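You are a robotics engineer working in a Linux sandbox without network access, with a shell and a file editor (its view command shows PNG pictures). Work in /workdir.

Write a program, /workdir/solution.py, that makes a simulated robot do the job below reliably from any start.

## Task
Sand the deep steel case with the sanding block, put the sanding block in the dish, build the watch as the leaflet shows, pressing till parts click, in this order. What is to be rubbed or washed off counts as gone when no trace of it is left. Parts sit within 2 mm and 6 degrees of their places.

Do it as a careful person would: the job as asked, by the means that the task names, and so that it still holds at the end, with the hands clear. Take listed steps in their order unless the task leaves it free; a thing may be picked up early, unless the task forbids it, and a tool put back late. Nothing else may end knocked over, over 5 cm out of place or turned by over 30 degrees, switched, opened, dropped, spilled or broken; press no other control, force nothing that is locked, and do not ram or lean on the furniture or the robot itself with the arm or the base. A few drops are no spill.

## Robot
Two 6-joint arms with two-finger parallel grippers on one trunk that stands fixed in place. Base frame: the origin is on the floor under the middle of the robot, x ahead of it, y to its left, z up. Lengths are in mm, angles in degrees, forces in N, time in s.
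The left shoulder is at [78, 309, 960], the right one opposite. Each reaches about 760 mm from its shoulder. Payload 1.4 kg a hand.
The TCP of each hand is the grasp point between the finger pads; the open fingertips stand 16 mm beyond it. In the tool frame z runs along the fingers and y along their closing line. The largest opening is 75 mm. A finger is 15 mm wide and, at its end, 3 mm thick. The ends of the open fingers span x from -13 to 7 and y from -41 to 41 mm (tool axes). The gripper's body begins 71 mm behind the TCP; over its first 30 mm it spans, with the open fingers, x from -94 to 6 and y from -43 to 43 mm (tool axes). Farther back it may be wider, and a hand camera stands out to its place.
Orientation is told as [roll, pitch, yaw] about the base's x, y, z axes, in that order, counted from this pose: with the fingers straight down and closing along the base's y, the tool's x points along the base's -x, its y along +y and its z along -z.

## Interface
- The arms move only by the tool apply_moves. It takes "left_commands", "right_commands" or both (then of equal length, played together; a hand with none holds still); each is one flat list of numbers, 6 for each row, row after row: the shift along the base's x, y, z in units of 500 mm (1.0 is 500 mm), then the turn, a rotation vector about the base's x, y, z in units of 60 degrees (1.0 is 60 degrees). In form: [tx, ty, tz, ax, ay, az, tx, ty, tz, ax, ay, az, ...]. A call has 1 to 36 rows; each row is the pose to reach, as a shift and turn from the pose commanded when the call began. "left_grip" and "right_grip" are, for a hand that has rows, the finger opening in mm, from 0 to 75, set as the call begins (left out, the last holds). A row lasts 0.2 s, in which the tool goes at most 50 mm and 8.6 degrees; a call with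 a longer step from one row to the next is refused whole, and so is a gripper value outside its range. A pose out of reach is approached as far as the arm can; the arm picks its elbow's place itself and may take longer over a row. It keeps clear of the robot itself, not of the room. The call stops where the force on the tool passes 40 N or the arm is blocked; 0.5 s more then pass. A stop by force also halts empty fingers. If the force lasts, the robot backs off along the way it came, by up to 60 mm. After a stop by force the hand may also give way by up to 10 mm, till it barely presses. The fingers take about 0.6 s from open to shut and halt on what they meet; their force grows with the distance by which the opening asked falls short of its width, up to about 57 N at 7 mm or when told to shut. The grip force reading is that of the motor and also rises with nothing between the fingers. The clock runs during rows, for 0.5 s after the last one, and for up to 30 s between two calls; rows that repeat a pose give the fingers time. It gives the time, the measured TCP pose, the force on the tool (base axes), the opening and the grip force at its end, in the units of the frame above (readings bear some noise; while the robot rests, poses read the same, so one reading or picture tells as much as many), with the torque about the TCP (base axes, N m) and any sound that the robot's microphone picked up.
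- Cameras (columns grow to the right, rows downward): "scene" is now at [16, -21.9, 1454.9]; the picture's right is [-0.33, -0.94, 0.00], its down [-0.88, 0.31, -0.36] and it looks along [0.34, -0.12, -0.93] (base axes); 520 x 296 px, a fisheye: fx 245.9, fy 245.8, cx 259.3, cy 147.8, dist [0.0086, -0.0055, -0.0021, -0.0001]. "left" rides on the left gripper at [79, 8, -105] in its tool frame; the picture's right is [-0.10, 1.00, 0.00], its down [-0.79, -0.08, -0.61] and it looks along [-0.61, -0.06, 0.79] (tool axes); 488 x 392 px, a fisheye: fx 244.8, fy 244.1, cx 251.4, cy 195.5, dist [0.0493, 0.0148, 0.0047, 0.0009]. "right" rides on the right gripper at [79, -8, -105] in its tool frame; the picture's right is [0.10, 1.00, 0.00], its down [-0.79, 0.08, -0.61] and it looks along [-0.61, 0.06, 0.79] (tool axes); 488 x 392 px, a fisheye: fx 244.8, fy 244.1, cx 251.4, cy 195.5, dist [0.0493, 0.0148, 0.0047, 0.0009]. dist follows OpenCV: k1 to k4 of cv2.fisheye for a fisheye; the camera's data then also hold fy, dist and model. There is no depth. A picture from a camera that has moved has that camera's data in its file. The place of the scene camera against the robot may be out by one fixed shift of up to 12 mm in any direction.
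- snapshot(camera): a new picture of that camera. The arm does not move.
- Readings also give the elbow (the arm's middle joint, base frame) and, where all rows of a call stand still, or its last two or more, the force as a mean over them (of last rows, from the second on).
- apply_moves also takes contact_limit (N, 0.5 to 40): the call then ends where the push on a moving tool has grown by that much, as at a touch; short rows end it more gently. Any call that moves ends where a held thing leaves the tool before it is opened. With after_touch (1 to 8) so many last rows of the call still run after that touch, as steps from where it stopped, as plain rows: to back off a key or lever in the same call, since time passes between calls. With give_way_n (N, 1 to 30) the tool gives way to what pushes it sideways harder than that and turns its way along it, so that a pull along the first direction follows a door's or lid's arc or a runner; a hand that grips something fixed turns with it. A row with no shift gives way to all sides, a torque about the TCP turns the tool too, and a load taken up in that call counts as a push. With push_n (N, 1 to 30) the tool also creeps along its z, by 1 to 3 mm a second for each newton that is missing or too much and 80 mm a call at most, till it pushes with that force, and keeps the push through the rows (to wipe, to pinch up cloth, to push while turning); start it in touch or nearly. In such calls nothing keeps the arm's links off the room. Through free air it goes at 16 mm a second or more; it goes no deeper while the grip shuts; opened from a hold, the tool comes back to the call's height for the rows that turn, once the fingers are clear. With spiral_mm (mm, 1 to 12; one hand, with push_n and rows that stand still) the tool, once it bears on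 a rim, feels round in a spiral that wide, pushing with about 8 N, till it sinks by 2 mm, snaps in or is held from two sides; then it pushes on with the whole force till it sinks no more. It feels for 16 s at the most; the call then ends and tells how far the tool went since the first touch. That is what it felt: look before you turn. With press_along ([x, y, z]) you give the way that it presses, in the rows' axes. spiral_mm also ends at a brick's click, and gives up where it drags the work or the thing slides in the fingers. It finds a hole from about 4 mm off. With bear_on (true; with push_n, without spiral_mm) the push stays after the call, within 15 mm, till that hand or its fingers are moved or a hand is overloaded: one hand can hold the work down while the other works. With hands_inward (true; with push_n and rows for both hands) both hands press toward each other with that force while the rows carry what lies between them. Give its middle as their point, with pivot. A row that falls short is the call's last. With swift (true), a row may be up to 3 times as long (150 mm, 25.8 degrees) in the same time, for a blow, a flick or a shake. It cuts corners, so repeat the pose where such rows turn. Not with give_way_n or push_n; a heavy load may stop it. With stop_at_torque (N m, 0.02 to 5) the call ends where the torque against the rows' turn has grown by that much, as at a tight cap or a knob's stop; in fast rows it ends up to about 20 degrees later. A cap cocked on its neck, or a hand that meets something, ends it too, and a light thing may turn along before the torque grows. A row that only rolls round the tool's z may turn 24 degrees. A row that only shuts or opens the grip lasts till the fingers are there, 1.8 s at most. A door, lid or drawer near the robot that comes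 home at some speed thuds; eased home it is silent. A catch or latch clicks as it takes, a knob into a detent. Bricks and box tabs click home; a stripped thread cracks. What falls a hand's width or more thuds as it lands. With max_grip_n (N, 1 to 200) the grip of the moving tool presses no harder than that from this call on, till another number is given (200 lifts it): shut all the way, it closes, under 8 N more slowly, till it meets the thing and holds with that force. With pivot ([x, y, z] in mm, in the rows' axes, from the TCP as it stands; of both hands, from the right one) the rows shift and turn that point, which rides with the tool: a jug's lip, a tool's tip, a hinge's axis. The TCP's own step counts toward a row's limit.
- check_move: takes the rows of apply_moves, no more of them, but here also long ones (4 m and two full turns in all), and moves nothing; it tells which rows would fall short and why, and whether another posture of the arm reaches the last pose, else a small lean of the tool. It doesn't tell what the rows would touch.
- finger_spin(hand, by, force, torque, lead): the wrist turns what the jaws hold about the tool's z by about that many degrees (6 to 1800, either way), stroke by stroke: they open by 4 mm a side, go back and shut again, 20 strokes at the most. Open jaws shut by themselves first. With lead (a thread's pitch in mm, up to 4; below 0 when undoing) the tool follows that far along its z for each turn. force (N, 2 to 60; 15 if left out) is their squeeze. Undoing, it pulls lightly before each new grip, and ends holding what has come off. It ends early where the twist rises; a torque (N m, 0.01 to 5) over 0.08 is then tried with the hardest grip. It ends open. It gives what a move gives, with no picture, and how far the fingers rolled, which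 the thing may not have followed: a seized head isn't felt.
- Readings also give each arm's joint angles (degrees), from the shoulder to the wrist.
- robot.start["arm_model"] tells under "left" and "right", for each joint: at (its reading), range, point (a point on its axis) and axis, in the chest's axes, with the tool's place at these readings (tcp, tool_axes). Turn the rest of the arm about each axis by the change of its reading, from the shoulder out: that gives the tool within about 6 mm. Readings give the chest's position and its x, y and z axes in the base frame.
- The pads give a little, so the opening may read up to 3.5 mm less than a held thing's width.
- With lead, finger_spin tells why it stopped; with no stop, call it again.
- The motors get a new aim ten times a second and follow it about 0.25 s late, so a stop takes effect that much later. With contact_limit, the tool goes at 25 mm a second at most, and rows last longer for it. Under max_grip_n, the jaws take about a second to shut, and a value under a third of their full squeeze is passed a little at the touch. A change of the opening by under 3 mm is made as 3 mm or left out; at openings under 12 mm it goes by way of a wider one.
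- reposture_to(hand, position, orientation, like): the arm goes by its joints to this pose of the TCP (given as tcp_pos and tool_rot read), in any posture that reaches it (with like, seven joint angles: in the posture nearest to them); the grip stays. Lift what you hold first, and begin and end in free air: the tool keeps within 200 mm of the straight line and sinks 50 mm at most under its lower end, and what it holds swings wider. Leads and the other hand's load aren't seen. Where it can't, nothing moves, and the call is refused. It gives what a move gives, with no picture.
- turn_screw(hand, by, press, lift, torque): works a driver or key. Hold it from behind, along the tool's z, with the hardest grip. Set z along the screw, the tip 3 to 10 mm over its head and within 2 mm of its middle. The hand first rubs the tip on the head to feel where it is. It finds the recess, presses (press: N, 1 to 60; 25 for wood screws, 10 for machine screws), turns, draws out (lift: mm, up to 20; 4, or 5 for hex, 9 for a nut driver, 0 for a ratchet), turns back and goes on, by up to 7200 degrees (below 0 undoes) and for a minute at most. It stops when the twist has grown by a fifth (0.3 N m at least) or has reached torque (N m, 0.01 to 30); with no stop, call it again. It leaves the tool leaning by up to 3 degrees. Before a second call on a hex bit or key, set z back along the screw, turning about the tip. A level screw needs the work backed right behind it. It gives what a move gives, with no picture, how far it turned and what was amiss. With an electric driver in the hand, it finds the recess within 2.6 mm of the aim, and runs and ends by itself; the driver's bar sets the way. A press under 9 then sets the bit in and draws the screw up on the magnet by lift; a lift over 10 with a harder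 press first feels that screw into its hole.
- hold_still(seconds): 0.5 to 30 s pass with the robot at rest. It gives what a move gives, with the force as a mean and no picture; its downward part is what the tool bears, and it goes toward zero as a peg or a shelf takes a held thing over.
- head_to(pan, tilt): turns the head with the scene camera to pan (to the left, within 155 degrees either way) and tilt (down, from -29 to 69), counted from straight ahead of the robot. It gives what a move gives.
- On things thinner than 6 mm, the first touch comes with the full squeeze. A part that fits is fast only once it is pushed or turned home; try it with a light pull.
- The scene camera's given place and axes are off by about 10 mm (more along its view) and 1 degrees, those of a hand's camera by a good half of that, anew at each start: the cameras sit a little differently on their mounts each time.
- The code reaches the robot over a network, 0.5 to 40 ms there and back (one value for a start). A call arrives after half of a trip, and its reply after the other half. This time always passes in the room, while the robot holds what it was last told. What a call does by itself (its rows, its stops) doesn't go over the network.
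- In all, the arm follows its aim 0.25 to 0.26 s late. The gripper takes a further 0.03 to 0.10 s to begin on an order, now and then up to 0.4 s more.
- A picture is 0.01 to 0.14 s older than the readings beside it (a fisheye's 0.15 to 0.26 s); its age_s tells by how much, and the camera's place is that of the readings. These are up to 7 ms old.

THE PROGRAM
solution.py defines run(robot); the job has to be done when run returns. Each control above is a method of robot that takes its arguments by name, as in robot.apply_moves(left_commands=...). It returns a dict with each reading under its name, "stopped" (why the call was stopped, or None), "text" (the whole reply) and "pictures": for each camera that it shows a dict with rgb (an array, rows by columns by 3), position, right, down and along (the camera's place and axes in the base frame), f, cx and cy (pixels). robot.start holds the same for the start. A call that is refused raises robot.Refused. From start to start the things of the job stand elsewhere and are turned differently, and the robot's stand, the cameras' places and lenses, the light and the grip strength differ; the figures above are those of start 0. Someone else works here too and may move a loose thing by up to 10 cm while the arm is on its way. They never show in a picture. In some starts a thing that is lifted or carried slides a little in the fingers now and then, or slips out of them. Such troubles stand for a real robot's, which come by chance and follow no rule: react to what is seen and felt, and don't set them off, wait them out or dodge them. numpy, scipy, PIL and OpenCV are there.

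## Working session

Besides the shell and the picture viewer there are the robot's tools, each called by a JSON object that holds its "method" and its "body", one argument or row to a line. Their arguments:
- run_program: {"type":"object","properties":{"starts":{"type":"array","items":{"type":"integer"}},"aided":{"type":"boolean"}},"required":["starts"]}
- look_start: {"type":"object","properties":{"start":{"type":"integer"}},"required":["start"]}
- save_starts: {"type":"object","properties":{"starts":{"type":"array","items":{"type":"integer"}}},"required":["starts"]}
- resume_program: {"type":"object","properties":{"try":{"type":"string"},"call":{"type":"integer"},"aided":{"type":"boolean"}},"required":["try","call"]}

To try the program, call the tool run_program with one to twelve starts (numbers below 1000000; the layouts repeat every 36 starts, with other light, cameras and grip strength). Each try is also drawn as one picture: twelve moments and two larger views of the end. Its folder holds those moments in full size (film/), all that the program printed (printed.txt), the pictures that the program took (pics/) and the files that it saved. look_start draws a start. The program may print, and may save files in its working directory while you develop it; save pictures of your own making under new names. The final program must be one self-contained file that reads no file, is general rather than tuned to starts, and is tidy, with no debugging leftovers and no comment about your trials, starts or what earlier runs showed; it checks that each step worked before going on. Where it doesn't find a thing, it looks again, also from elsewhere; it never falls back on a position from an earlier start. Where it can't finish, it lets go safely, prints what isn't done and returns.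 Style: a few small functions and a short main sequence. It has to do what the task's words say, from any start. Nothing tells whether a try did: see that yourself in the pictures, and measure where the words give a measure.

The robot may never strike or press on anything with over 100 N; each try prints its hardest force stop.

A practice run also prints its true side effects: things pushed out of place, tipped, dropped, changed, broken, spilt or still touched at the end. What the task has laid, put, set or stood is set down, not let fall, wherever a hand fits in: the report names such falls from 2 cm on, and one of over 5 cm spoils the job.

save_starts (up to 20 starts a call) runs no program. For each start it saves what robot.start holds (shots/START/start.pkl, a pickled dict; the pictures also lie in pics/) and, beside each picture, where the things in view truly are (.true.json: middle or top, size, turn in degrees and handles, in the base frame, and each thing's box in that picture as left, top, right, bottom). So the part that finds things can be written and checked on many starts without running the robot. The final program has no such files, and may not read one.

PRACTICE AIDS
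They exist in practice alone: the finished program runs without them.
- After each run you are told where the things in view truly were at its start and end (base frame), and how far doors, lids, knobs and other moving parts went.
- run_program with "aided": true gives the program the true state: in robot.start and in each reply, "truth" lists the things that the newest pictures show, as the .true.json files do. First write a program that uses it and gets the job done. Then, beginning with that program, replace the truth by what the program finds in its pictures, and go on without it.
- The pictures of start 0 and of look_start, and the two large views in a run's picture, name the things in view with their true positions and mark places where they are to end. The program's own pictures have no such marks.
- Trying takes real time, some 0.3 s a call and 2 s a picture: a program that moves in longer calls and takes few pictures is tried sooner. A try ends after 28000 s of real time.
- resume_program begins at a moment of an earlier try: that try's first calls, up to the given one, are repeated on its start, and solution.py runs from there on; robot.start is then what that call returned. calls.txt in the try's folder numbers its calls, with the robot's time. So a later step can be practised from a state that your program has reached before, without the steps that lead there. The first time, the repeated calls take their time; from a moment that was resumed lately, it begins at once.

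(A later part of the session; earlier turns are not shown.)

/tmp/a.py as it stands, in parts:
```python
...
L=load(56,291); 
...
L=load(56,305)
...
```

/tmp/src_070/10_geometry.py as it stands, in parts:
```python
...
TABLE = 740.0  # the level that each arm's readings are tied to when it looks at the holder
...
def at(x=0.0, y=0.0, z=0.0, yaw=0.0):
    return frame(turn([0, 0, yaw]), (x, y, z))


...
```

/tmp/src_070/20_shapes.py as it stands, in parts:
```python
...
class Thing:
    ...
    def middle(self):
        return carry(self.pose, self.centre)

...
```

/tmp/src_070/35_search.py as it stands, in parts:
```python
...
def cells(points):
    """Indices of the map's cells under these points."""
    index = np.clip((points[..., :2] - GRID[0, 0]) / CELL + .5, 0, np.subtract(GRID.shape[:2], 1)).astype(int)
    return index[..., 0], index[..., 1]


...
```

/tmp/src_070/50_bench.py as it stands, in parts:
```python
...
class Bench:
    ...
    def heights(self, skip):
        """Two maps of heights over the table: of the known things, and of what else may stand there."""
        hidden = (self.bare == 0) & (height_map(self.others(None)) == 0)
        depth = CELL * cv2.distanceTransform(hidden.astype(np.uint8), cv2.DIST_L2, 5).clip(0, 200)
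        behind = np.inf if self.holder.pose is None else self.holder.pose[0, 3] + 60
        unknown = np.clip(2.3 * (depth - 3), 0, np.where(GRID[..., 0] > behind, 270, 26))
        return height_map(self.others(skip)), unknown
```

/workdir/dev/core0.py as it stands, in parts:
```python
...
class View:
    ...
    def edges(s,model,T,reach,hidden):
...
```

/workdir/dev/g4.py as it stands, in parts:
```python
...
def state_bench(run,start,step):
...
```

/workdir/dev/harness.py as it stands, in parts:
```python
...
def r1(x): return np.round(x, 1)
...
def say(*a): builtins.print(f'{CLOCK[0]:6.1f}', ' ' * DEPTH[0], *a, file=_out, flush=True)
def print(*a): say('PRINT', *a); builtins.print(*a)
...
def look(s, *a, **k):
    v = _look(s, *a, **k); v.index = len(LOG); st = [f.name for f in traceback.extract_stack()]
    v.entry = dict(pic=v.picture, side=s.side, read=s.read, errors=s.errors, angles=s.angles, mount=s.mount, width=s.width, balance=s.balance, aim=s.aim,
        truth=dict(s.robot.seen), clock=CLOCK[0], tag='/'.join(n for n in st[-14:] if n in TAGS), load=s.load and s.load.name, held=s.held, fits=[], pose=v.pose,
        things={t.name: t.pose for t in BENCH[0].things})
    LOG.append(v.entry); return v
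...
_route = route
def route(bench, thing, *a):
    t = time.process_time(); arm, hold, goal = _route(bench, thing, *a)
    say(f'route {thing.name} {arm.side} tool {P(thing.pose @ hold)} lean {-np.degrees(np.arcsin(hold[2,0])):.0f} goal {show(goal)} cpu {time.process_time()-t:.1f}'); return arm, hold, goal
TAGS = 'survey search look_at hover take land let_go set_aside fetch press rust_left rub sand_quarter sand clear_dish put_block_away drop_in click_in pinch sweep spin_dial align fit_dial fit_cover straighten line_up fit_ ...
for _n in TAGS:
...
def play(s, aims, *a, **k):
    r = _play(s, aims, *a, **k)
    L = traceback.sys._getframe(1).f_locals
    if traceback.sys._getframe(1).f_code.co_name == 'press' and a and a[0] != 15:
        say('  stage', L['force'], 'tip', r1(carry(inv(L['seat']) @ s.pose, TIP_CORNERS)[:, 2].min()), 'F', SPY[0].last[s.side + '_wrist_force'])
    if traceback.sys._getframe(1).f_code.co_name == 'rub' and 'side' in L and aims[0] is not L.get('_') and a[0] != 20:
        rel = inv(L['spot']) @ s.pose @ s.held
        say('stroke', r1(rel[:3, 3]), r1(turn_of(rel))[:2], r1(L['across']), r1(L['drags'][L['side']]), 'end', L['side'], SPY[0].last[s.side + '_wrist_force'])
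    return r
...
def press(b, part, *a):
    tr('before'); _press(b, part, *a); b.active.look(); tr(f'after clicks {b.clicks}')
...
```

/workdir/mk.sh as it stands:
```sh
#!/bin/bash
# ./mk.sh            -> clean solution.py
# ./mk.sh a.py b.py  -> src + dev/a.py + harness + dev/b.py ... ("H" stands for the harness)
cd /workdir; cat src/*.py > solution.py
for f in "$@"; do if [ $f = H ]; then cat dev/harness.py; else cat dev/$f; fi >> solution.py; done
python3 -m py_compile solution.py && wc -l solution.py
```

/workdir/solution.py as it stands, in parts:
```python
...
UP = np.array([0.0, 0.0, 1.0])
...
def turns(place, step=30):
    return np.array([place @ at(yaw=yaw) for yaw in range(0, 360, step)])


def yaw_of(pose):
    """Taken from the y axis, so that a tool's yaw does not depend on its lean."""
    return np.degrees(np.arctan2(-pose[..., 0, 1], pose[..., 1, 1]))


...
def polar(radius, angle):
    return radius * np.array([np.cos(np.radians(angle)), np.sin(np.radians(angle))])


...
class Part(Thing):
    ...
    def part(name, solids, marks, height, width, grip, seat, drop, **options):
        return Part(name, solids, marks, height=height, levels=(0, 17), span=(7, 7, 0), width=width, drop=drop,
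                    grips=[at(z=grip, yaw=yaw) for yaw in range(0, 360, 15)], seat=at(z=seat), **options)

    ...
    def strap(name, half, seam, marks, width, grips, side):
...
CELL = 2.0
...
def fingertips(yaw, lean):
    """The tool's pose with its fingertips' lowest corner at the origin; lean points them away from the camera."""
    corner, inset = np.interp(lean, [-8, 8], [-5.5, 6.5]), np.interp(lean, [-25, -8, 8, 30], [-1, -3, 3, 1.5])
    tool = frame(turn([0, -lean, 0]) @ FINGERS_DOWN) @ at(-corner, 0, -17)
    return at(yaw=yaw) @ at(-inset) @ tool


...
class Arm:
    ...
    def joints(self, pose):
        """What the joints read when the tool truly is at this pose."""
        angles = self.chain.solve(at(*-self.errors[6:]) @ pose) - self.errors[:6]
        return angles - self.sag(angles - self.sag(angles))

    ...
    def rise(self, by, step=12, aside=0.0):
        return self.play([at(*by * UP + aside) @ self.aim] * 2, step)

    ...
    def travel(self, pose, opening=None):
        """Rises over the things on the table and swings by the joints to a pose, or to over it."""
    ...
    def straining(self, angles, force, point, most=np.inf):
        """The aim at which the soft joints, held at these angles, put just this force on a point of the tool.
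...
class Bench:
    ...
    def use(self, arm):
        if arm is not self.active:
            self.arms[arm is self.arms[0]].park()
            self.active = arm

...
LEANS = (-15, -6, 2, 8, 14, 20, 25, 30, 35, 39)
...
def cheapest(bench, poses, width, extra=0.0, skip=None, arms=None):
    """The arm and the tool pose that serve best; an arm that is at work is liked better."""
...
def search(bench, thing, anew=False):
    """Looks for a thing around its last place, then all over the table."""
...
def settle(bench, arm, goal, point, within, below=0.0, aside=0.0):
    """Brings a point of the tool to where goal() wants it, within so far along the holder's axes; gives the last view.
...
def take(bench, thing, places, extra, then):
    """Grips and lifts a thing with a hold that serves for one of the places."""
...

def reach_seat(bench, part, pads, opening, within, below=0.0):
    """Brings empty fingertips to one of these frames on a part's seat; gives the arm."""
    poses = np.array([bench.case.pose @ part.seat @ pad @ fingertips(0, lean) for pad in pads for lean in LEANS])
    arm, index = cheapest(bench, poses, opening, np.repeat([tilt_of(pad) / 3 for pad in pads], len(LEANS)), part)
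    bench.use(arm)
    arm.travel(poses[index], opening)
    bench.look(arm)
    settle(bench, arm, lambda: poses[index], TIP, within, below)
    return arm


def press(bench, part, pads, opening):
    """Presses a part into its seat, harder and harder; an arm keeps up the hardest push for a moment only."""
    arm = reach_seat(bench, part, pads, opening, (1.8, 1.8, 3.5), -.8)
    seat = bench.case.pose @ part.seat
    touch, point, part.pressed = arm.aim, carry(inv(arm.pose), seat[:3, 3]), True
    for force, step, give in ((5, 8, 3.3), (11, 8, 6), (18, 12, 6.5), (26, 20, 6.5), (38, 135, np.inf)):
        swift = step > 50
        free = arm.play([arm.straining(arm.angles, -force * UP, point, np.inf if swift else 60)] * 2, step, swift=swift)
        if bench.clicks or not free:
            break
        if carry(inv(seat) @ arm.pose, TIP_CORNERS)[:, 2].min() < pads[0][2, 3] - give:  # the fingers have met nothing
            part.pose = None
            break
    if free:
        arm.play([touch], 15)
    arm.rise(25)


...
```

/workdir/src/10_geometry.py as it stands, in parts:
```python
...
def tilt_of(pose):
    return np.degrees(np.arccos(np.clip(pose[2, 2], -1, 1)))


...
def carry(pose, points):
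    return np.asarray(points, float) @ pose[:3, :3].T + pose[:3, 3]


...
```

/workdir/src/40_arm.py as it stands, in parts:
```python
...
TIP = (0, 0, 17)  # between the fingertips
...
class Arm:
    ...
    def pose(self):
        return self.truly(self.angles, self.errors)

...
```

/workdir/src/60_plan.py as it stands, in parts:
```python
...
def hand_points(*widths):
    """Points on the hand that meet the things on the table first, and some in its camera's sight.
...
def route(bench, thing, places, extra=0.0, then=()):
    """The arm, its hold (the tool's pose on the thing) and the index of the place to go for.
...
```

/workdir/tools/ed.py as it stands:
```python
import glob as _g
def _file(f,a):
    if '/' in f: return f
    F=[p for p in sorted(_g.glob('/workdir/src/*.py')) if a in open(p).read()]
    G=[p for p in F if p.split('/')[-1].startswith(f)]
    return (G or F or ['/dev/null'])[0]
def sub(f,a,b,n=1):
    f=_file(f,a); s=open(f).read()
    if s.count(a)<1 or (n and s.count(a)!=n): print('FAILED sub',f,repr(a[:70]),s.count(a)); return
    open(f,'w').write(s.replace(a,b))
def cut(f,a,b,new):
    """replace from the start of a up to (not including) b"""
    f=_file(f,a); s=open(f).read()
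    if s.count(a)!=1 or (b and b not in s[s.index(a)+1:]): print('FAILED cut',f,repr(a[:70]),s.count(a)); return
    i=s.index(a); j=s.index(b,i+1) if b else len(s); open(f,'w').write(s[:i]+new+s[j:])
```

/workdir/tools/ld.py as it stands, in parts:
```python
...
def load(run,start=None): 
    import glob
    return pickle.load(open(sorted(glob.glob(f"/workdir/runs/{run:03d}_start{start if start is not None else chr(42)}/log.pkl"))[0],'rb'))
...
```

View /workdir/v/a.png

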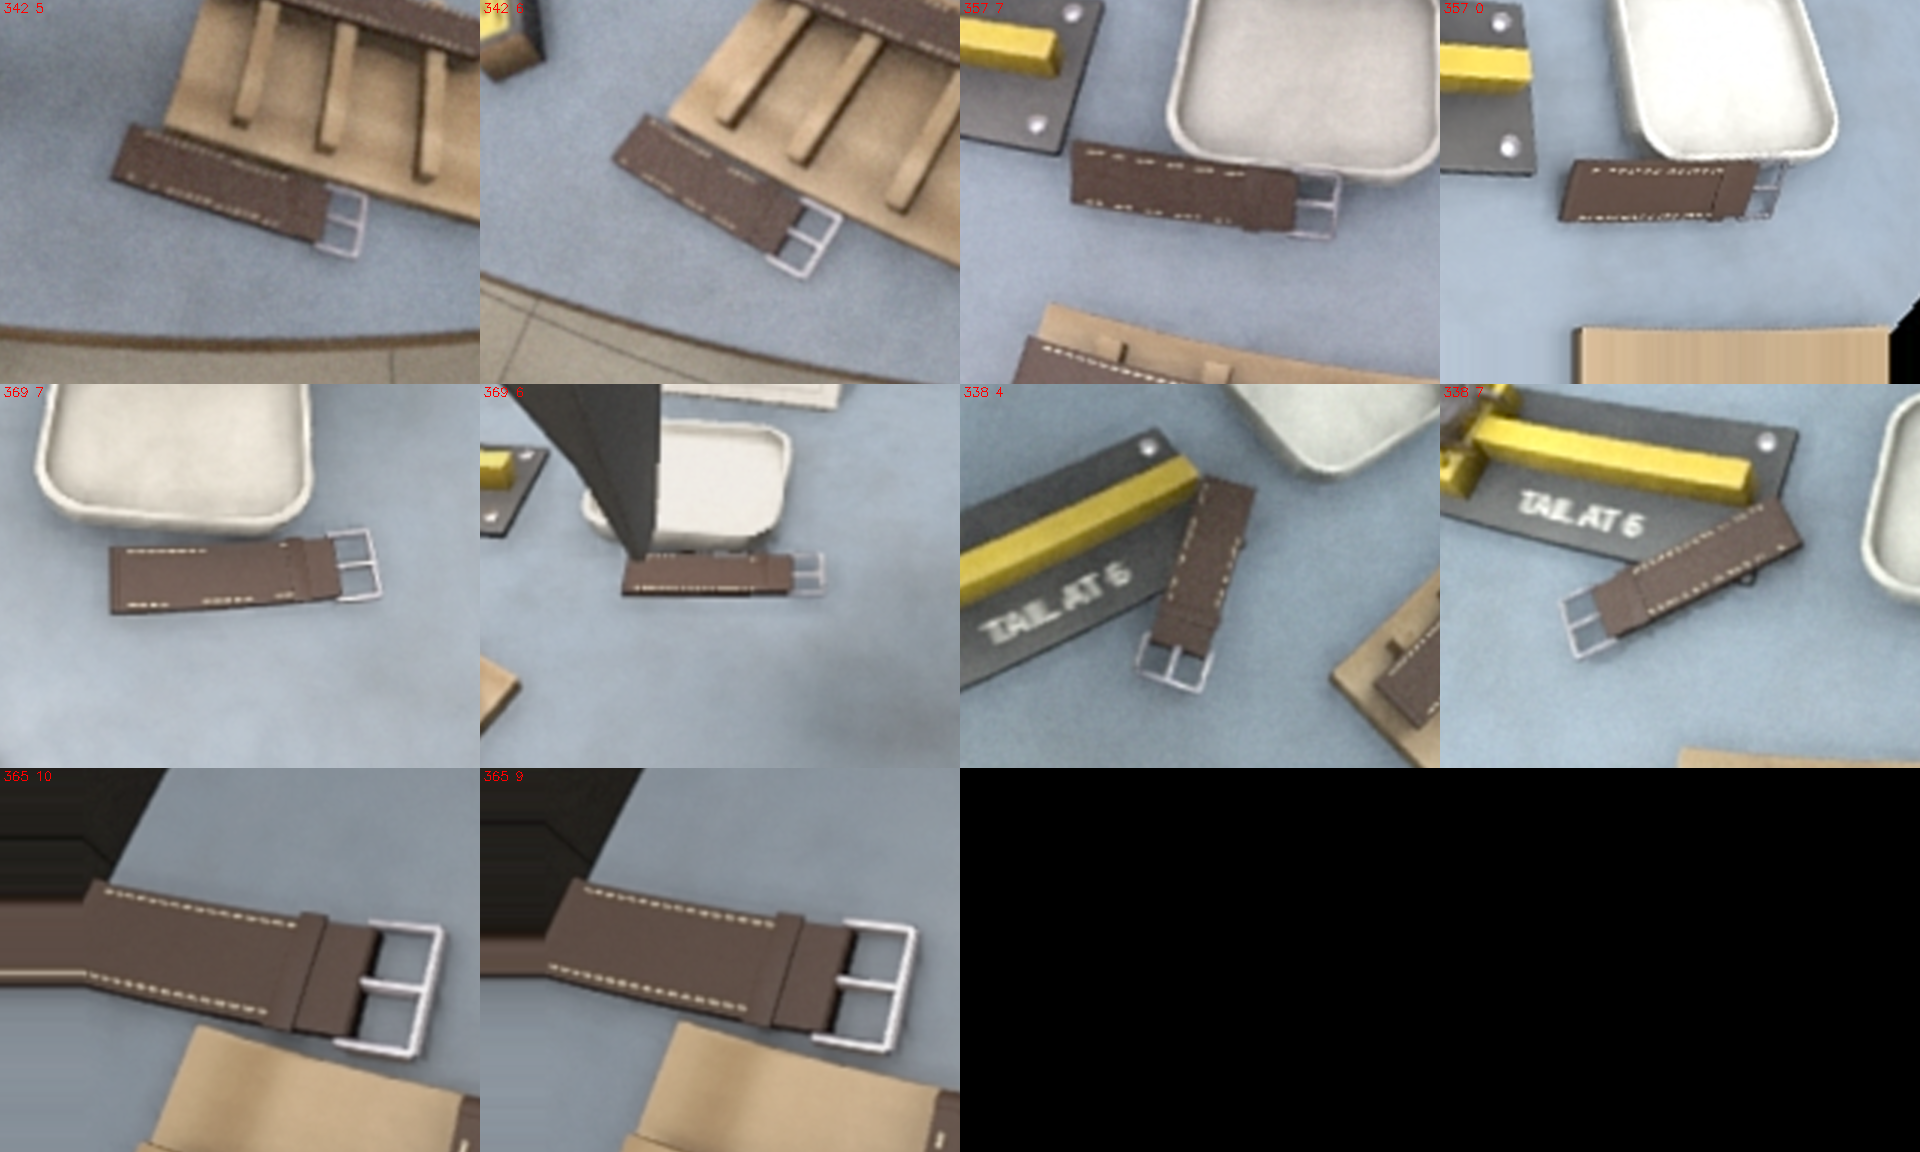

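```bash
cd /workdir && cat src/20_shapes.py src/35_search.py | head -260
```

```text
# ------------------------------------------------------------------ shapes

# How the colour changes from outside an edge to inside it
YELLOW, WOOD, BLUE, WHITE = (.5, .5, -1), (.7, 0, -.7), (-.8, 0, .4), (0, .2, .6)
LIGHT, DARK, PLATE, LEATHER = (.33, .33, .33), (-.33, -.33, -.33), (0, 0, -1), (.7, -1, -.1)
STEEL, LUG, CHINA, GOLD, EITHER = (-.5, -.5, 1), (-.3, -.3, 1), (.7, .2, -.3), (.6, .4, -.2), (0, 0, 0)
VEIL = (130, 135, 130)  # not a change, but the colour that the glass draws its background to


def prism_edges(outline, foot, top, rim=None, crease=None, base=None, gap=2.5):
    """Samples of a prism's top outline, of its top edges seen from the front and of its foot.

    Each row holds a point, its tangent, two normals (the edge shows where just one of them faces
    the camera), the way out and the colour change.
    """
    rows = []
    for start, end in zip(outline, np.roll(outline, -1, 0)):
        along = np.r_[(end - start) / norm(end - start), 0]
        out = np.cross(along, UP)
        count = max(1, round(norm(end - start) / gap))
        for share in (np.arange(count) + .5) / count:
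            point = start + share * (end - start)
            kinds = ((top, UP, out, out + UP, rim), (top, UP, -out, out, crease), (foot, out, -UP, out - UP, base))
            rows += [[*point, z, *along, *one, *other, *way, *colour]
                     for z, one, other, way, colour in kinds if colour]
    return np.reshape(rows, (-1, 18))


def flat_edges(outline, z, colour, gap=2.5):
    """Samples of an outline that is drawn on a level face."""
    return prism_edges(outline, z, z, colour, colour, gap=gap)


def line_edges(start, end, z, colour, half_width=.7):
    """Samples of both sides of a thin line on a level face."""
    side = np.subtract(end, start)[::-1] * [1, -1] * half_width / norm(np.subtract(end, start))
    return flat_edges(np.array([start + side, end + side, end - side, start - side]), z, colour, 2)


def moved(edges, pose):
    return np.c_[carry(pose, edges[:, :3]), edges[:, 3:15] @ np.kron(np.eye(4), pose[:3, :3].T), edges[:, 15:]]


class Prism:
    """A convex solid, given by its outline (counterclockwise) and heights, and the edges it shows."""

    def __init__(self, outline, foot, top, *colours, **options):
        self.edges = prism_edges(outline, foot, top, *colours, **options)
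        self.corners = np.array([[*point, z] for point in outline for z in (foot, top)])
        out = (np.roll(outline, -1, 0) - outline) @ [[0, -1], [1, 0]]
        out /= norm(out, axis=1)[:, None]
        self.normals = np.vstack([UP, -UP, np.c_[out, np.zeros(len(out))]])
        self.offsets = np.r_[top, -foot, (out * outline).sum(1)]

    def hides(self, points, eye, grow):
        """Which points have this solid between them and the eye."""
        height = points @ self.normals.T - self.offsets - grow
        rate = (eye - points) @ self.normals.T
        cross = -height / np.where(abs(rate) < 1e-9, 1e-9, rate)
        enter = np.where(rate < 0, cross, 0).max(1, initial=0)
        return enter < np.where(rate >= 0, cross, 1).min(1, initial=1)


def tube(inner, outer, top):
    """The convex pieces of a round wall."""
    ring = disc(1, sides=12)
    return [Prism(np.array([inner * a, outer * a, outer * b, inner * b]), 0, top)
            for a, b in zip(ring, np.roll(ring, -1, 0))]


def spots(outline, gap=5):
    """Points along an outline."""
    return prism_edges(outline, 0, 0, EITHER, gap=gap)[:, :2]


class Thing:
    """A rigid thing. Its frame lies in its foot; pose is None until it is found.

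    It is searched at these yaws by its looks, which are (material, outline) pairs at the given height,
    and by the outlines around it, which are free of the first of those materials. A guess of its pose
    may be off by span (mm, mm, degrees).
    """

    def __init__(self, name, solids, marks=(), looks=(), around=(), height=0.0, yaws=(0,), levels=(0,), span=(7, 7, 6)):
        self.name, self.solids = name, solids
        self.edges = np.vstack([solid.edges for solid in solids] + list(marks))
        self.corners = np.reshape([corner for solid in solids for corner in solid.corners], (-1, 3))
        self.looks = [(material, spots(outline), True) for material, outline in looks]
        self.looks += [(looks[0][0], spots(outline), False) for outline in around]
        self.height, self.yaws, self.levels, self.span = height, yaws, levels, span
        self.centre = (self.corners.min(0, initial=99) + self.corners.max(0, initial=-99)) / 2
        self.pose = None

    @property
    def middle(self):
        return carry(self.pose, self.centre)

    def covers(self, points):
        """Which points lie in its bounding box or just over it."""
        return (abs(carry(inv(self.pose), points) - self.centre) < np.ptp(self.corners, axis=0) / 2 + (0, 0, 8)).all(1)


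class Part(Thing):
    """A thing to be gripped, with this width and force, at one of its grips (frames for the fingertips).

    The fingers open wider by margin, and may sink so far below a grip. A part of the watch has a seat on
    the case. It is let go by drop above that, and comes down from so far aside (along its x) as it needs to
    clear the bezel. Details are the edges that it shows from close by, in the fingers, if they differ.
    """

    def __init__(self, *shape, width, grips, margin=10, force=15, sink=0.0, seat=None, drop=0.0, aside=0.0, details=(),
                 **search):
        super().__init__(*shape, **search)
        self.width, self.opening, self.grips, self.force, self.sink = width, width + margin, grips, force, sink
        self.seat, self.drop, self.aside = seat, drop, aside
        self.pressed = False  # since it was last laid on the case
        self.close_up = Thing(self.name, self.solids, details, span=self.span) if details else self


# ------------------------------------------------------------------ searching

CELL = 2.0
GRID = np.stack(np.meshgrid(np.arange(100, 800, CELL), np.arange(-650, 550, CELL), indexing="ij"), -1)


def cells(points):
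    """Indices of the map's cells under these points."""
    index = np.clip((points[..., :2] - GRID[0, 0]) / CELL + .5, 0, np.subtract(GRID.shape[:2], 1)).astype(int)
    return index[..., 0], index[..., 1]


def level(z):
    return np.dstack([GRID, np.full(GRID.shape[:2], z)])


def agreement(thing, shares):
    """How well the shares of the materials along a thing's outlines agree with its looks."""
    return np.prod([share if wanted else (1 - .7 * share) ** 2 for (*_, wanted), share in zip(thing.looks, shares)], 0)


def by_colours(view, thing, pixels, clear):
    """Rows of x, y, yaw and how well the colours there agree with the thing's looks; pixels are those of the map."""
    maps = {material: np.where(clear, view.sample(pixels, view.materials[material]), .3)
            for material, *_ in thing.looks}
    material, points, _ = thing.looks[0]
    starts = GRID[maps[material] > .5]
    starts, found = starts[::len(starts) // 2500 + 1], []
    for yaw in thing.yaws:
        spin = turn([0, 0, yaw])[:2, :2].T
        origins = starts - points[0] @ spin
        shares = [maps[material][cells(origins[:, None] + spots @ spin)].mean(1) for material, spots, _ in thing.looks]
        found.append(np.c_[origins, np.full(len(origins), yaw), agreement(thing, shares)])
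    return np.vstack(found)


def slopes(picture):
    """A map's gradients, as complex numbers."""
    picture = cv2.GaussianBlur(picture, (0, 0), .6)
    return np.gradient(picture, axis=0) + 1j * np.gradient(picture, axis=1)


def circled(directions, radius, order):
    """How well a map of directions points to each cell from a circle round it; with order 2, to it or away."""
    offsets = CELL * (np.arange(-14, 15)[:, None] + 1j * np.arange(-14, 15))
    band = np.exp(-(abs(offsets) - radius) ** 2 / 4)
    return fftconvolve(directions, band / band.sum() * np.exp(-1j * order * np.angle(offsets)), "same").real


def by_roundness(view, thing, pixels, clear):
    """The same for a round part that shines or is clear: how well the edges there follow its outline."""
    picture = view.sample(pixels)
    slope = slopes(picture - .85 * picture.mean(2, keepdims=True))
    scores = circled(clear * (slope ** 2).sum(2) / ((abs(slope) ** 2).sum(2) + 1.5), thing.width / 2, 2)
    return np.dstack([GRID, 0 * scores, scores])[scores > .3]


def glass_on_table(view):
    """On the bare table the glass shows only by a faint step to green, which runs all round its rim."""
    points = level(TABLE + 2.5)
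    pixels = view.project(points)
    table = view.sample(pixels, cv2.erode(cv2.blur(view.materials["table"], (5, 5)), np.ones((3, 3)))) > .5
    slope = slopes(view.sample(pixels, cv2.GaussianBlur(np.log(view.rgb + 8) @ np.float32([-25, 100, -75]), (0, 0), 1)))
    scores = circled(table * (view.sharpness(points) > .15) * slope / np.sqrt(abs(slope) ** 2 + .04), 20.5, 1).clip(0)
    near = norm(GRID - GRID.reshape(-1, 2)[scores.argmax()], axis=2) < 5
    return Fit(scores.max() ** 2, at(*np.average(GRID[near], 0, scores[near] ** 6 + 1e-9), TABLE))


def likely_poses(view, thing, z):
    """A few poses at this height where the view looks most like the thing."""
    points, best = level(z + thing.height), []
    method = by_colours if thing.looks else by_roundness
    found = method(view, thing, view.project(points), view.sharpness(points) > .15)
    while len(best) < 6 and found[:, 3].max(initial=0) > .12:
        x, y, yaw, score = found[found[:, 3].argmax()]
        best.append(Fit(score * min(view.sharpness(np.array([[x, y, z]]))[0], 1) ** .3, at(x, y, z, yaw)))
        found = found[(norm(found[:, :2] - [x, y], axis=1) > 12) | (abs(wrap(found[:, 2] - yaw)) > 40)]
    return best


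def height_map(things):
    """How high these things stand over the table."""
    heights = np.zeros(GRID.shape[:2], np.float32)
    solids = [carry(thing.pose, solid.corners) for thing in things for solid in thing.solids]
    for corners in sorted(solids, key=lambda corners: corners[:, 2].mean()):
        outline = np.round((corners[:, 1::-1] - GRID[0, 0, ::-1]) / CELL * 16).astype(np.int32)
        cv2.fillConvexPoly(heights, cv2.convexHull(outline), max(corners[1::2, 2].mean() - TABLE, 1), shift=4)
    return heights


def resting(thing, pose, heights):
    """The pose in which the thing rests on these heights, under or over its given one."""
    middle = thing.edges[:, :2].mean(0)
    sole = np.vstack([(thing.edges[:, :2] - middle) * share for share in (.5, .95)])
    centre = levelled(pose @ at(*middle), TABLE)
    under = heights[cells(carry(centre, np.c_[sole, 0 * sole[:, 0]]))]
    bounds = (-.6, .6), (-.6, .6), (0, None)
    rise_x, rise_y, z = linprog([0, 0, 1], -np.c_[sole, np.ones(len(sole))], -under, bounds=bounds).x
    return centre @ frame(turn(np.degrees(np.arctan([rise_y, -rise_x, 0]))), z * UP) @ at(*-middle)


def likeness(view, thing, pose):
    """How well the colours at this pose agree with the thing's looks; what is hidden counts half in its favour."""
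    shares = []
    for material, points, wanted in thing.looks:
        pixels = view.project(carry(pose, np.c_[points, np.full(len(points), thing.height)]))
        seen = view.sample(pixels[None], view.materials[material])[0, view.shows(pixels)].clip(0, 1)
        shares.append((seen.sum() + (.7 if wanted else .1)) / (len(seen) + 1))
    return np.sqrt(agreement(thing, shares))


def golden(view, pose):
    """The share of the bezel's top that is of its colour."""
    pixels = view.project(carry(pose, np.insert(disc(20.7), 2, 6.7, 1)))
    shares = view.sample(pixels[None], view.materials["wood"] + view.materials["yellow"])[0, view.shows(pixels)]
    return shares.sum() / max(len(shares), 1)


def turned_to_twelve(view, pose):
    """The dial's pose with y toward twelve o'clock, from its hands at ten past ten and its ring of numerals."""
    def brightness(marks):
        radius, angle, z = np.transpose(marks)
        angles = np.radians(yaws[:, None] + angle)
        points = np.dstack([radius * np.cos(angles), radius * np.sin(angles), z + 0 * angles])
        pixels = view.project(carry(pose, points))
        shown = view.shows(pixels)
        return (view.sample(pixels)[..., 0] * shown).sum(1) / np.maximum(shown.sum(1), 1)

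    yaws = np.arange(0, 360, .5)
    hands = brightness([(radius, angle, 6.8) for radius in range(3, 10) for angle in (30, 145)])
    numerals = brightness([(radius, angle, 6.35) for radius in (11.7, 12.7, 13.7) for angle in range(0, 360, 30)])
    return pose @ at(yaw=yaws[np.argmax(gaussian_filter1d(hands + 3 * numerals, 4, mode="wrap"))])
```

```bash
cd /workdir && cat > dev/z5.py <<'E'
__name__='x'; exec(open('/workdir/dev/g4.py').read())
import re,os
best={}
for D in sorted(glob.glob('/workdir/runs/0[5-7]*_start*')):
    if os.path.exists(D+'/states.pkl'):
        run,st=map(int,re.findall(r'\d+',D.split('/')[-1])); S=pickle.load(open(D+'/states.pkl','rb'))
        if any(s['step']==2 for s in S): best[st%36]=(run,st)
pickle.dump(best,open('/workdir/dev/layouts.pkl','wb'))
for lay in sorted(best)[int(sys.argv[1])::2]:
    b=state_bench(*best[lay],2); s=b.buckle
    if s.pose is None: print(lay,'none'); continue
    spots=lambda *a:np.array([at(340,0,TABLE,y) for y in range(0,360,60)]); free_spots=spots
    try: arm,hold,goal=route(b,s,b.case.pose@(at(z=7)@s.seat)[None])
    except Trouble as t: print(lay,t); continue
    H=b.heights(s)[0]; pts=carry(s.pose@hold,hand_points(s.opening-1,s.width+1))
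    hit,close=((l[cells(pts)]+TABLE-pts[:,2]).max() for l in (H,cv2.dilate(H,np.ones((5,5)))))
    print(f'{lay:2d} {best[lay]} z {s.middle[2]-TABLE:.0f} tilt {tilt_of(s.pose):.0f} roll {np.degrees(np.arcsin(s.pose[2,1])):.0f} hit {hit:.1f} close {close:.1f} x {carry(hold,TIP)[0]:.0f}', '<<<' if lay in (5,9,14,18,33) else '')
E
(OMP_NUM_THREADS=1 python3 dev/z5.py 0 > /tmp/m0.txt & OMP_NUM_THREADS=1 python3 dev/z5.py 1 > /tmp/m1.txt; wait); cat /tmp/m0.txt /tmp/m1.txt | sort -n
```

```text
 0 (68, 324) z 6 tilt 8 roll 8 hit -4.0 close -4.0 x 41 
 3 (69, 327) z 7 tilt 10 roll -0 hit -7.2 close -7.2 x 39 
 4 (69, 328) z 18 tilt 28 roll 23 hit -3.4 close -1.9 x 8 
 5 (73, 365) z 3 tilt 0 roll -0 hit 0.9 close 1.3 x 68 <<<
 6 (62, 330) z 11 tilt 10 roll 4 hit -4.0 close -0.2 x 73 
 7 (69, 295) z 2 tilt 0 roll -0 hit -2.2 close -2.2 x 34 
 9 (73, 369) z 3 tilt 2 roll 2 hit -0.2 close 8.2 x 73 <<<
14 (73, 338) z 10 tilt 5 roll -4 hit -5.0 close -4.7 x 50 <<<
17 (69, 305) z 4 tilt 0 roll 0 hit -2.5 close -2.5 x 63 
18 (73, 342) z 2 tilt 1 roll -0 hit 0.7 close 2.8 x 10 <<<
19 (68, 307) z 1 tilt 0 roll -0 hit -1.9 close -1.9 x 65 
22 (69, 310) z 16 tilt 16 roll -5 hit -6.3 close -6.3 x 63 
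24 (73, 348) z 1 tilt 0 roll -0 hit 0.8 close 0.8 x 49 
27 (69, 315) z 2 tilt 0 roll -0 hit -0.6 close -0.6 x 41 
30 (59, 318) z 3 tilt 0 roll -0 hit -3.2 close -3.2 x 18 
31 (57, 319) z 14 tilt 19 roll -9 hit -2.9 close -1.1 x 39 
32 (55, 320) z 1 tilt 1 roll 0 hit 0.7 close 1.9 x 51 
33 (73, 357) z 9 tilt 42 roll 42 hit 1.3 close 1.3 x 39 <<<
34 (52, 322) z 1 tilt 0 roll -0 hit -2.0 close -2.0 x 35 
```

```bash
cd /workdir && python3 - <<'E'
exec(open('tools/ed.py').read())
sub('60','''def route(bench, thing''','''def way_out(bench, thing):
    """The shift on the table that takes a thing away from what stands around it."""
    free = (np.add(*bench.heights(thing)) == 0).astype(np.uint8)
    room = CELL * (cv2.distanceTransform(free, cv2.DIST_L2, 5) - cv2.distanceTransform(1 - free, cv2.DIST_L2, 5))
    shifts = np.array([[*polar(length, angle), 0] for length in range(0, 50, 8) for angle in range(0, 360, 15)])
    ways = np.multiply.outer([1, .6, .3], shifts)[:, :, None] + carry(thing.pose, thing.edges[:, :3])
    least = room[cells(ways)].min(2)
    return shifts[np.argmax(np.minimum(least[0], 16) + least[1:].clip(max=0).sum(0) - .1 * norm(shifts, axis=1))]


def route(bench, thing''')
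cut('70','''def reach_seat(bench''','''def press(bench''','''def reach(bench, part, place, pads, opening, within, below=0.0):
    """Brings empty fingertips to one of these frames on a part that lies at this place; gives the arm."""
    poses = np.array([place @ pad @ fingertips(0, lean) for pad in pads for lean in LEANS])
    arm, index = cheapest(bench, poses, opening, np.repeat([tilt_of(pad) / 3 for pad in pads], len(LEANS)), part)
    bench.use(arm)
    arm.travel(poses[index], opening)
    bench.look(arm)
    settle(bench, arm, lambda: poses[index], TIP, within, below)
    return arm


def reach_seat(bench, part, *how):
    return reach(bench, part, bench.case.pose @ part.seat, *how)


def slide_clear(bench, strap):
    """Draws a strap that lies low against something into the open, with the fingertips on its back."""
    shift = way_out(bench, strap)
    if strap.middle[2] > TABLE + 13 or not shift.any():
        return
    arm = reach(bench, strap, at(*strap.middle), turns(at(z=2), 15), 4, (2.5, 2.5, 3), -1)
    start, length = arm.pose, norm(shift)
    arm.play([arm.straining(arm.angles, -4 * UP, TIP)] * 2, 6)
    for share in np.arange(0, length + 20, 5) / length:
        aim = arm.straining(arm.joints(at(*share * shift) @ start), shift / length - 4 * UP, TIP)
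        if not arm.play([aim] * 2, 6) or norm(carry(arm.pose, TIP) - carry(start, TIP)) > length - 2:
            break
    arm.play([arm.read])
    arm.rise(25, 6)
    search(bench, strap)


''')
E
cat > dev/slide.py <<'E'

def clear_dish(bench):
    say('WAY', r1(way_out(bench, bench.buckle)))
    slide_clear(bench, bench.buckle)
    say('WAY', r1(way_out(bench, bench.buckle)))
    take(bench, bench.buckle, (bench.case.pose @ at(z=7) @ bench.buckle.seat)[None], 0, ())
E
python3 - <<'E'
s=open('/workdir/dev/harness.py').read()
if 'slide_clear' not in s:
    s=s.replace("TAGS = 'survey","TAGS = 'slide_clear survey")
    s=s.replace("    if traceback.sys._getframe(1).f_code.co_name == 'rub'","    if traceback.sys._getframe(1).f_code.co_name == 'slide_clear': say('  drag', r1(carry(s.pose, TIP) - carry(L['start'], TIP)), SPY[0].last[s.side + '_wrist_force'])\n    if traceback.sys._getframe(1).f_code.co_name == 'rub'")
    open('/workdir/dev/harness.py','w').write(s)
E
cat > dev/z6.py <<'E'
__name__='x'; exec(open('/workdir/dev/g4.py').read())
for lay,(run,st) in sorted(pickle.load(open('/workdir/dev/layouts.pkl','rb')).items()):
    b=state_bench(run,st,2); print(lay,r1(b.buckle.middle),r1(yaw_of(b.buckle.pose)),r1(way_out(b,b.buckle)),end=' | ')
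E
python3 dev/z6.py; ./mk.sh slide.py H; echo 'LAST_STEP=2; CLOCK_LIMIT=700' >> solution.py
```

```text
0 [ 484.3 -153.4  746. ] 15.2 [-22.6  22.6   0. ] | 3 [ 457.3 -251.5  747.3] 112.6 [ 12.4 -46.4   0. ] | 4 [ 372.2 -279.4  758.2] -174.6 [ 0. 48.  0.] | 5 [246.7 -91.1 742.9] -0.8 [16.  27.7  0. ] | 6 [234.9 -76.4 751. ] -82.8 [-12.4  46.4   0. ] | 7 [ 352.9 -347.8  741.6] 93.6 [0. 0. 0.] | 9 [ 423.5 -191.8  742.6] -82.8 [-20.8  12.    0. ] | 14 [ 442.7 -131.9  749.8] 128.8 [-27.7 -16.    0. ] | 17 [454.1 -36.8 743.8] 43.7 [-12.   20.8   0. ] | 18 [ 306.6 -231.4  741.5] -107.2 [-12.   20.8   0. ] | 19 [476.7  -6.9 741.4] -52.3 [0. 0. 0.] | 22 [ 417.4 -148.4  755.6] -168.4 [-12.4 -46.4   0. ] | 24 [ 329.  -180.7  740.5] -165.4 [0. 0. 0.] | 27 [438.5 -49.2 741.9] 1.4 [0. 0. 0.] | 30 [433.6 -18.9 742.8] 90.9 [0. 0. 0.] | 31 [257.   48.6 753.8] -57.6 [-46.4 -12.4   0. ] | 32 [ 212.9 -400.2  740.8] -0.9 [40.  0.  0.] | 33 [ 383.1 -127.1  748.8] -90.6 [-17.  17.   0.] | 34 [ 382.9 -335.7  741.4] -152.5 [-12.4  46.4   0. ] | 1986 solution.py
```

{"method": "run_program", "body": {
  "starts": [357,369,338,342,365],
  "aided": true
}}

```text
start 357: the program ran to its end; ended at 453 s after 227 calls; force stops 0; side effects: ww buckle is still touched; picture: runs/074_start357/film.png
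truly, at the start (base frame, mm): sanding block middle [287.0, -17.0, 751.0], turned 163.0 degrees; deep steel case middle [422.0, 50.0, 768.0], turned -90.0 degrees; dish top [430.0, -175.0, 744.0], turned -90.0 degrees; movement ring middle [357.0, 224.0, 759.0], turned -94.0 degrees; dial movement middle [352.0, 155.0, 760.0], turned -164.0 degrees; domed watch glass middle [302.0, 228.0, 759.0], turned -94.0 degrees; fluted bezel middle [297.0, 159.0, 760.0], turned -94.0 degrees; buckle strap middle [381.0, -145.0, 749.0], turned 90.0 degrees; tail strap middle [312.0, -162.0, 759.0], turned -95.0 degrees; watch parts board middle [327.0, 191.0, 749.0], turned -94.0 degrees; strap rest middle [290.0, -162.0, 748.0], turned -95.0 degrees; dish middle [430.0, -175.0, 747.0], turned -90.0 degrees; watch leaflet middle [620.0, -96.0, 873.0], turned -96.0 degrees; red tin middle [340.0, -395.0, 752.0], turned -80.0 degrees; strap carton middle [460.0, -400.0, 749.0], turned -6.0 degrees
truly, at the end (base frame, mm): sanding block middle [287.0, -17.0, 751.0], turned 163.0 degrees; deep steel case middle [422.0, 50.0, 768.0], turned -90.0 degrees; dish top [433.0, -175.0, 744.0], turned -91.0 degrees; movement ring middle [357.0, 224.0, 759.0], turned -94.0 degrees; dial movement middle [352.0, 155.0, 760.0], turned -164.0 degrees; domed watch glass middle [302.0, 228.0, 759.0], turned -94.0 degrees; fluted bezel middle [297.0, 159.0, 760.0], turned -94.0 degrees; buckle strap middle [378.0, -149.0, 754.0], turned 87.0 degrees; tail strap middle [312.0, -162.0, 759.0], turned -95.0 degrees; dish middle [433.0, -175.0, 747.0], turned -91.0 degrees; strap rest middle [290.0, -162.0, 748.0], turned -95.0 degrees; watch leaflet middle [620.0, -96.0, 873.0], turned -96.0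 degrees; red tin middle [340.0, -395.0, 752.0], turned -80.0 degrees; strap carton middle [460.0, -400.0, 749.0], turned -6.0 degrees; watch parts board middle [327.0, 191.0, 749.0], turned -94.0 degrees; parcel box left side middle [411.0, -492.0, 741.0], turned to 0.0 degrees (shut 90.0, open 0.0)
truly, parts that move: parcel box left front ear turns from 90 (shut) to 0 (open) degrees: -0 at the start, -0 to -0 on the way, -0 at the end; parcel box left side turns from 90 (shut) to 0 (open) degrees: 0 at the start, 0 to 0 on the way, 0 at the end; parcel box inner wall turns from 90 (shut) to 0 (open) degrees: 0 at the start, 0 to 0 on the way, 0 at the end; parcel box wall top turns from 90 (shut) to 0 (open) degrees: -0 at the start, -0 to -0 on the way, -0 at the end; parcel box front wall turns from 90 (shut) to 0 (open) degrees: -0 at the start, -0 to -0 on the way, -0 at the end
the fingers missed the buckle strap

start 369: the program ran to its end; ended at 247 s after 102 calls; force stops 0; side effects: ww buckle is still touched; picture: runs/074_start369/film.png
truly, at the start (base frame, mm): sanding block middle [366.0, 153.0, 751.0], turned -59.0 degrees; deep steel case middle [472.0, 50.0, 768.0], turned -90.0 degrees; dish top [480.0, -175.0, 744.0], turned -90.0 degrees; movement ring middle [398.0, 317.0, 759.0], turned -75.0 degrees; dial movement middle [416.0, 250.0, 760.0], turned -145.0 degrees; domed watch glass middle [344.0, 303.0, 759.0], turned -75.0 degrees; fluted bezel middle [363.0, 235.0, 760.0], turned -75.0 degrees; buckle strap middle [427.0, -199.0, 742.0], turned 97.0 degrees; tail strap middle [362.0, -67.0, 759.0], turned -111.0 degrees; strap rest middle [341.0, -60.0, 748.0], turned -111.0 degrees; watch parts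 board middle [380.0, 276.0, 749.0], turned -75.0 degrees; dish middle [480.0, -175.0, 747.0], turned -90.0 degrees; watch leaflet middle [663.0, -36.0, 873.0], turned -94.0 degrees; red tin middle [390.0, -395.0, 752.0], turned -80.0 degrees
truly, at the end (base frame, mm): sanding block middle [366.0, 153.0, 751.0], turned -59.0 degrees; deep steel case middle [472.0, 50.0, 768.0], turned -90.0 degrees; dish top [480.0, -175.0, 744.0], turned -90.0 degrees; movement ring middle [398.0, 317.0, 759.0], turned -75.0 degrees; dial movement middle [416.0, 250.0, 760.0], turned -145.0 degrees; domed watch glass middle [344.0, 303.0, 759.0], turned -75.0 degrees; fluted bezel middle [363.0, 235.0, 760.0], turned -75.0 degrees; buckle strap middle [409.0, -198.0, 753.0], turned 98.0 degrees; tail strap middle [362.0, -67.0, 759.0], turned -111.0 degrees; dish middle [480.0, -175.0, 747.0], turned -90.0 degrees; strap rest middle [341.0, -60.0, 748.0], turned -111.0 degrees; red tin middle [390.0, -395.0, 752.0], turned -80.0 degrees; strap carton middle [510.0, -400.0, 749.0], turned -6.0 degrees; watch parts board middle [380.0, 276.0, 749.0], turned -75.0 degrees; watch leaflet middle [663.0, -36.0, 873.0], turned -94.0 degrees; parcel box left front ear middle [369.0, -492.0, 741.0], turned to -0.0 degrees (shut 90.0, open 0.0)
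truly, parts that move: parcel box left front ear turns from 90 (shut) to 0 (open) degrees: -0 at the start, -0 to -0 on the way, -0 at the end; parcel box left side turns from 90 (shut) to 0 (open) degrees: 0 at the start, 0 to 0 on the way, 0 at the end; parcel box inner wall turns from 90 (shut) to 0 (open) degrees: 0 at the start, 0 to 0 on the way, 0 at the end; parcel box wall top turns from 90 (shut) to 0 (open) degrees: -0 at the start, -0 to -0 on the way, -0 at the end; parcel box front wall turns from 90 (shut) to 0 (open) degrees: -0 at the start, -0 to -0 on the way, -0 at the end

start 338: the program ran to its end; ended at 258 s after 124 calls; force stops 0; side effects: ww buckle is still touched; picture: runs/074_start338/film.png
truly, at the start (base frame, mm): sanding block middle [344.0, -4.0, 751.0], turned -68.0 degrees; deep steel case middle [472.0, 0.0, 768.0], turned -90.0 degrees; dish top [480.0, -225.0, 744.0], turned -90.0 degrees; movement ring middle [378.0, 211.0, 759.0], turned -90.0 degrees; dial movement middle [378.0, 141.0, 760.0], turned -160.0 degrees; domed watch glass middle [322.0, 211.0, 759.0], turned -90.0 degrees; fluted bezel middle [322.0, 141.0, 760.0], turned -90.0 degrees; buckle strap middle [435.0, -121.0, 748.0], turned -50.0 degrees; tail strap middle [366.0, -199.0, 759.0], turned -83.0 degrees; strap rest middle [344.0, -203.0, 748.0], turned -83.0 degrees; watch parts board middle [350.0, 176.0, 749.0], turned -90.0 degrees; dish middle [480.0, -225.0, 747.0], turned -90.0 degrees; red tin middle [390.0, -445.0, 752.0], turned -80.0 degrees; watch leaflet middle [688.0, -94.0, 873.0], turned -83.0 degrees; strap carton middle [510.0, -450.0, 749.0], turned -6.0 degrees
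truly, at the end (base frame, mm): sanding block middle [344.0, -4.0, 751.0], turned -68.0 degrees; deep steel case middle [472.0, 0.0, 768.0], turned -90.0 degrees; dish top [480.0, -225.0, 744.0], turned -90.0 degrees; movement ring middle [378.0, 211.0, 759.0], turned -90.0 degrees; dial movement middle [378.0, 141.0, 760.0], turned -160.0 degrees; domed watch glass middle [322.0, 211.0, 759.0], turned -90.0 degrees; fluted bezel middle [322.0, 141.0, 760.0], turned -90.0 degrees; buckle strap middle [427.0, -113.0, 758.0], turned -50.0 degrees; tail strap middle [366.0, -199.0, 759.0], turned -83.0 degrees; strap rest middle [344.0, -203.0, 748.0], turned -83.0 degrees; dish middle [480.0, -225.0, 747.0], turned -90.0 degrees; red tin middle [390.0, -445.0, 752.0], turned -80.0 degrees; parcel box left front ear middle [369.0, -542.0, 741.0], turned to -0.0 degrees (shut 90.0, open 0.0); watch leaflet middle [688.0, -94.0, 873.0], turned -83.0 degrees; watch parts board middle [350.0, 176.0, 749.0], turned -90.0 degrees; parcel box left side middle [462.0, -542.0, 741.0], turned to 0.0 degrees (shut 90.0, open 0.0)
truly, parts that move: parcel box left front ear turns from 90 (shut) to 0 (open) degrees: -0 at the start, -0 to -0 on the way, -0 at the end; parcel box left side turns from 90 (shut) to 0 (open) degrees: 0 at the start, 0 to 0 on the way, 0 at the end; parcel box inner wall turns from 90 (shut) to 0 (open) degrees: 0 at the start, 0 to 0 on the way, 0 at the end; parcel box wall top turns from 90 (shut) to 0 (open) degrees: -0 at the start, -0 to -0 on the way, -0 at the end

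start 342: the program ran to its end; ended at 639 s after 262 calls; force stops 0; side effects: ww buckle is still touched; picture: runs/074_start342/film.png
truly, at the start (base frame, mm): sanding block middle [348.0, -130.0, 751.0], turned -142.0 degrees; deep steel case middle [472.0, -50.0, 768.0], turned -90.0 degrees; dish top [480.0, -275.0, 744.0], turned -90.0 degrees; movement ring middle [397.0, 113.0, 759.0], turned -114.0 degrees; dial movement middle [370.0, 49.0, 760.0], turned 176.0 degrees; domed watch glass middle [346.0, 136.0, 759.0], turned -114.0 degrees; fluted bezel middle [318.0, 72.0, 760.0], turned -114.0 degrees; buckle strap middle [303.0, -244.0, 742.0], turned 73.0 degrees; tail strap middle [371.0, -293.0, 759.0], turned -107.0 degrees; watch parts board middle [358.0, 93.0, 749.0], turned -114.0 degrees; strap rest middle [349.0, -288.0, 748.0], turned -107.0 degrees; dish middle [480.0, -275.0, 747.0], turned -90.0 degrees; watch leaflet middle [671.0, -88.0, 873.0], turned -89.0 degrees; red tin middle [390.0, -495.0, 752.0], turned -80.0 degrees
truly, at the end (base frame, mm): sanding block middle [348.0, -130.0, 751.0], turned -142.0 degrees; deep steel case middle [472.0, -50.0, 768.0], turned -90.0 degrees; dish top [480.0, -275.0, 744.0], turned -90.0 degrees; movement ring middle [397.0, 113.0, 759.0], turned -114.0 degrees; dial movement middle [370.0, 49.0, 760.0], turned 176.0 degrees; fluted bezel middle [318.0, 72.0, 760.0], turned -114.0 degrees; buckle strap middle [294.0, -237.0, 756.0], turned 68.0 degrees; tail strap middle [373.0, -296.0, 759.0], turned -109.0 degrees; strap rest middle [353.0, -291.0, 748.0], turned -111.0 degrees; dish middle [480.0, -275.0, 747.0], turned -90.0 degrees; red tin middle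 [390.0, -495.0, 752.0], turned -80.0 degrees; watch parts board middle [358.0, 93.0, 749.0], turned -114.0 degrees; strap carton middle [510.0, -500.0, 749.0], turned -6.0 degrees; watch leaflet middle [671.0, -88.0, 873.0], turned -89.0 degrees; parcel box left side middle [462.0, -592.0, 741.0], turned to 0.0 degrees (shut 90.0, open 0.0); parcel box left back ear middle [552.0, -592.0, 741.0], turned to 0.0 degrees (shut 90.0, open 0.0)
truly, parts that move: parcel box left front ear turns from 90 (shut) to 0 (open) degrees: -0 at the start, -0 to -0 on the way, -0 at the end; parcel box left side turns from 90 (shut) to 0 (open) degrees: 0 at the start, 0 to 0 on the way, 0 at the end; parcel box inner wall turns from 90 (shut) to 0 (open) degrees: 0 at the start, 0 to 0 on the way, 0 at the end; parcel box left back ear turns from 90 (shut) to 0 (open) degrees: 0 at the start, 0 to 0 on the way, 0 at the end; parcel box front wall turns from 90 (shut) to 0 (open) degrees: -0 at the start, -0 to -0 on the way, -0 at the end
the fingers missed the buckle strap
the right arm was stopped on its way

start 365: the program ran to its end; ended at 224 s after 110 calls; force stops 0; side effects: ww buckle is still touched; picture: runs/074_start365/film.png
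truly, at the start (base frame, mm): sanding block middle [347.0, -32.0, 751.0], turned -97.0 degrees; deep steel case middle [422.0, -50.0, 768.0], turned -90.0 degrees; dish top [420.0, -249.0, 744.0], turned 4.0 degrees; movement ring middle [406.0, 166.0, 759.0], turned -76.0 degrees; dial movement middle [423.0, 98.0, 760.0], turned -146.0 degrees; domed watch glass middle [352.0, 153.0, 759.0], turned -76.0 degrees; fluted bezel middle [369.0, 85.0, 760.0], turned -76.0 degrees; buckle strap middle [247.0, -89.0, 742.0], turned 179.0 degrees; tail strap middle [312.0, -166.0, 759.0], turned -94.0 degrees; strap rest middle [290.0, -166.0, 748.0], turned -94.0 degrees; dish middle [420.0, -249.0, 747.0], turned 4.0 degrees; watch leaflet middle [643.0, -121.0, 873.0], turned -80.0 degrees; red tin middle [340.0, -495.0, 752.0], turned -80.0 degrees; strap carton middle [460.0, -500.0, 749.0], turned -6.0 degrees; watch parts board middle [387.0, 125.0, 749.0], turned -76.0 degrees
truly, at the end (base frame, mm): sanding block middle [347.0, -32.0, 751.0], turned -97.0 degrees; deep steel case middle [422.0, -50.0, 768.0], turned -90.0 degrees; dish top [420.0, -249.0, 744.0], turned 4.0 degrees; movement ring middle [406.0, 166.0, 759.0], turned -76.0 degrees; dial movement middle [423.0, 98.0, 760.0], turned -146.0 degrees; domed watch glass middle [352.0, 153.0, 759.0], turned -76.0 degrees; fluted bezel middle [369.0, 85.0, 760.0], turned -76.0 degrees; buckle strap middle [269.0, -57.0, 755.0], turned -179.0 degrees; tail strap middle [312.0, -166.0, 759.0], turned -94.0 degrees; strap rest middle [290.0, -166.0, 748.0], turned -94.0 degrees; watch parts board middle [387.0, 125.0, 749.0], turned -76.0 degrees; dish middle [420.0, -249.0, 747.0], turned 4.0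 degrees; watch leaflet middle [643.0, -121.0, 873.0], turned -80.0 degrees; red tin middle [340.0, -495.0, 752.0], turned -80.0 degrees
truly, parts that move: parcel box left front ear turns from 90 (shut) to 0 (open) degrees: -0 at the start, -0 to -0 on the way, -0 at the end; parcel box left side turns from 90 (shut) to 0 (open) degrees: 0 at the start, 0 to 0 on the way, 0 at the end; parcel box left back ear turns from 90 (shut) to 0 (open) degrees: 0 at the start, 0 to 0 on the way, 0 at the end
```

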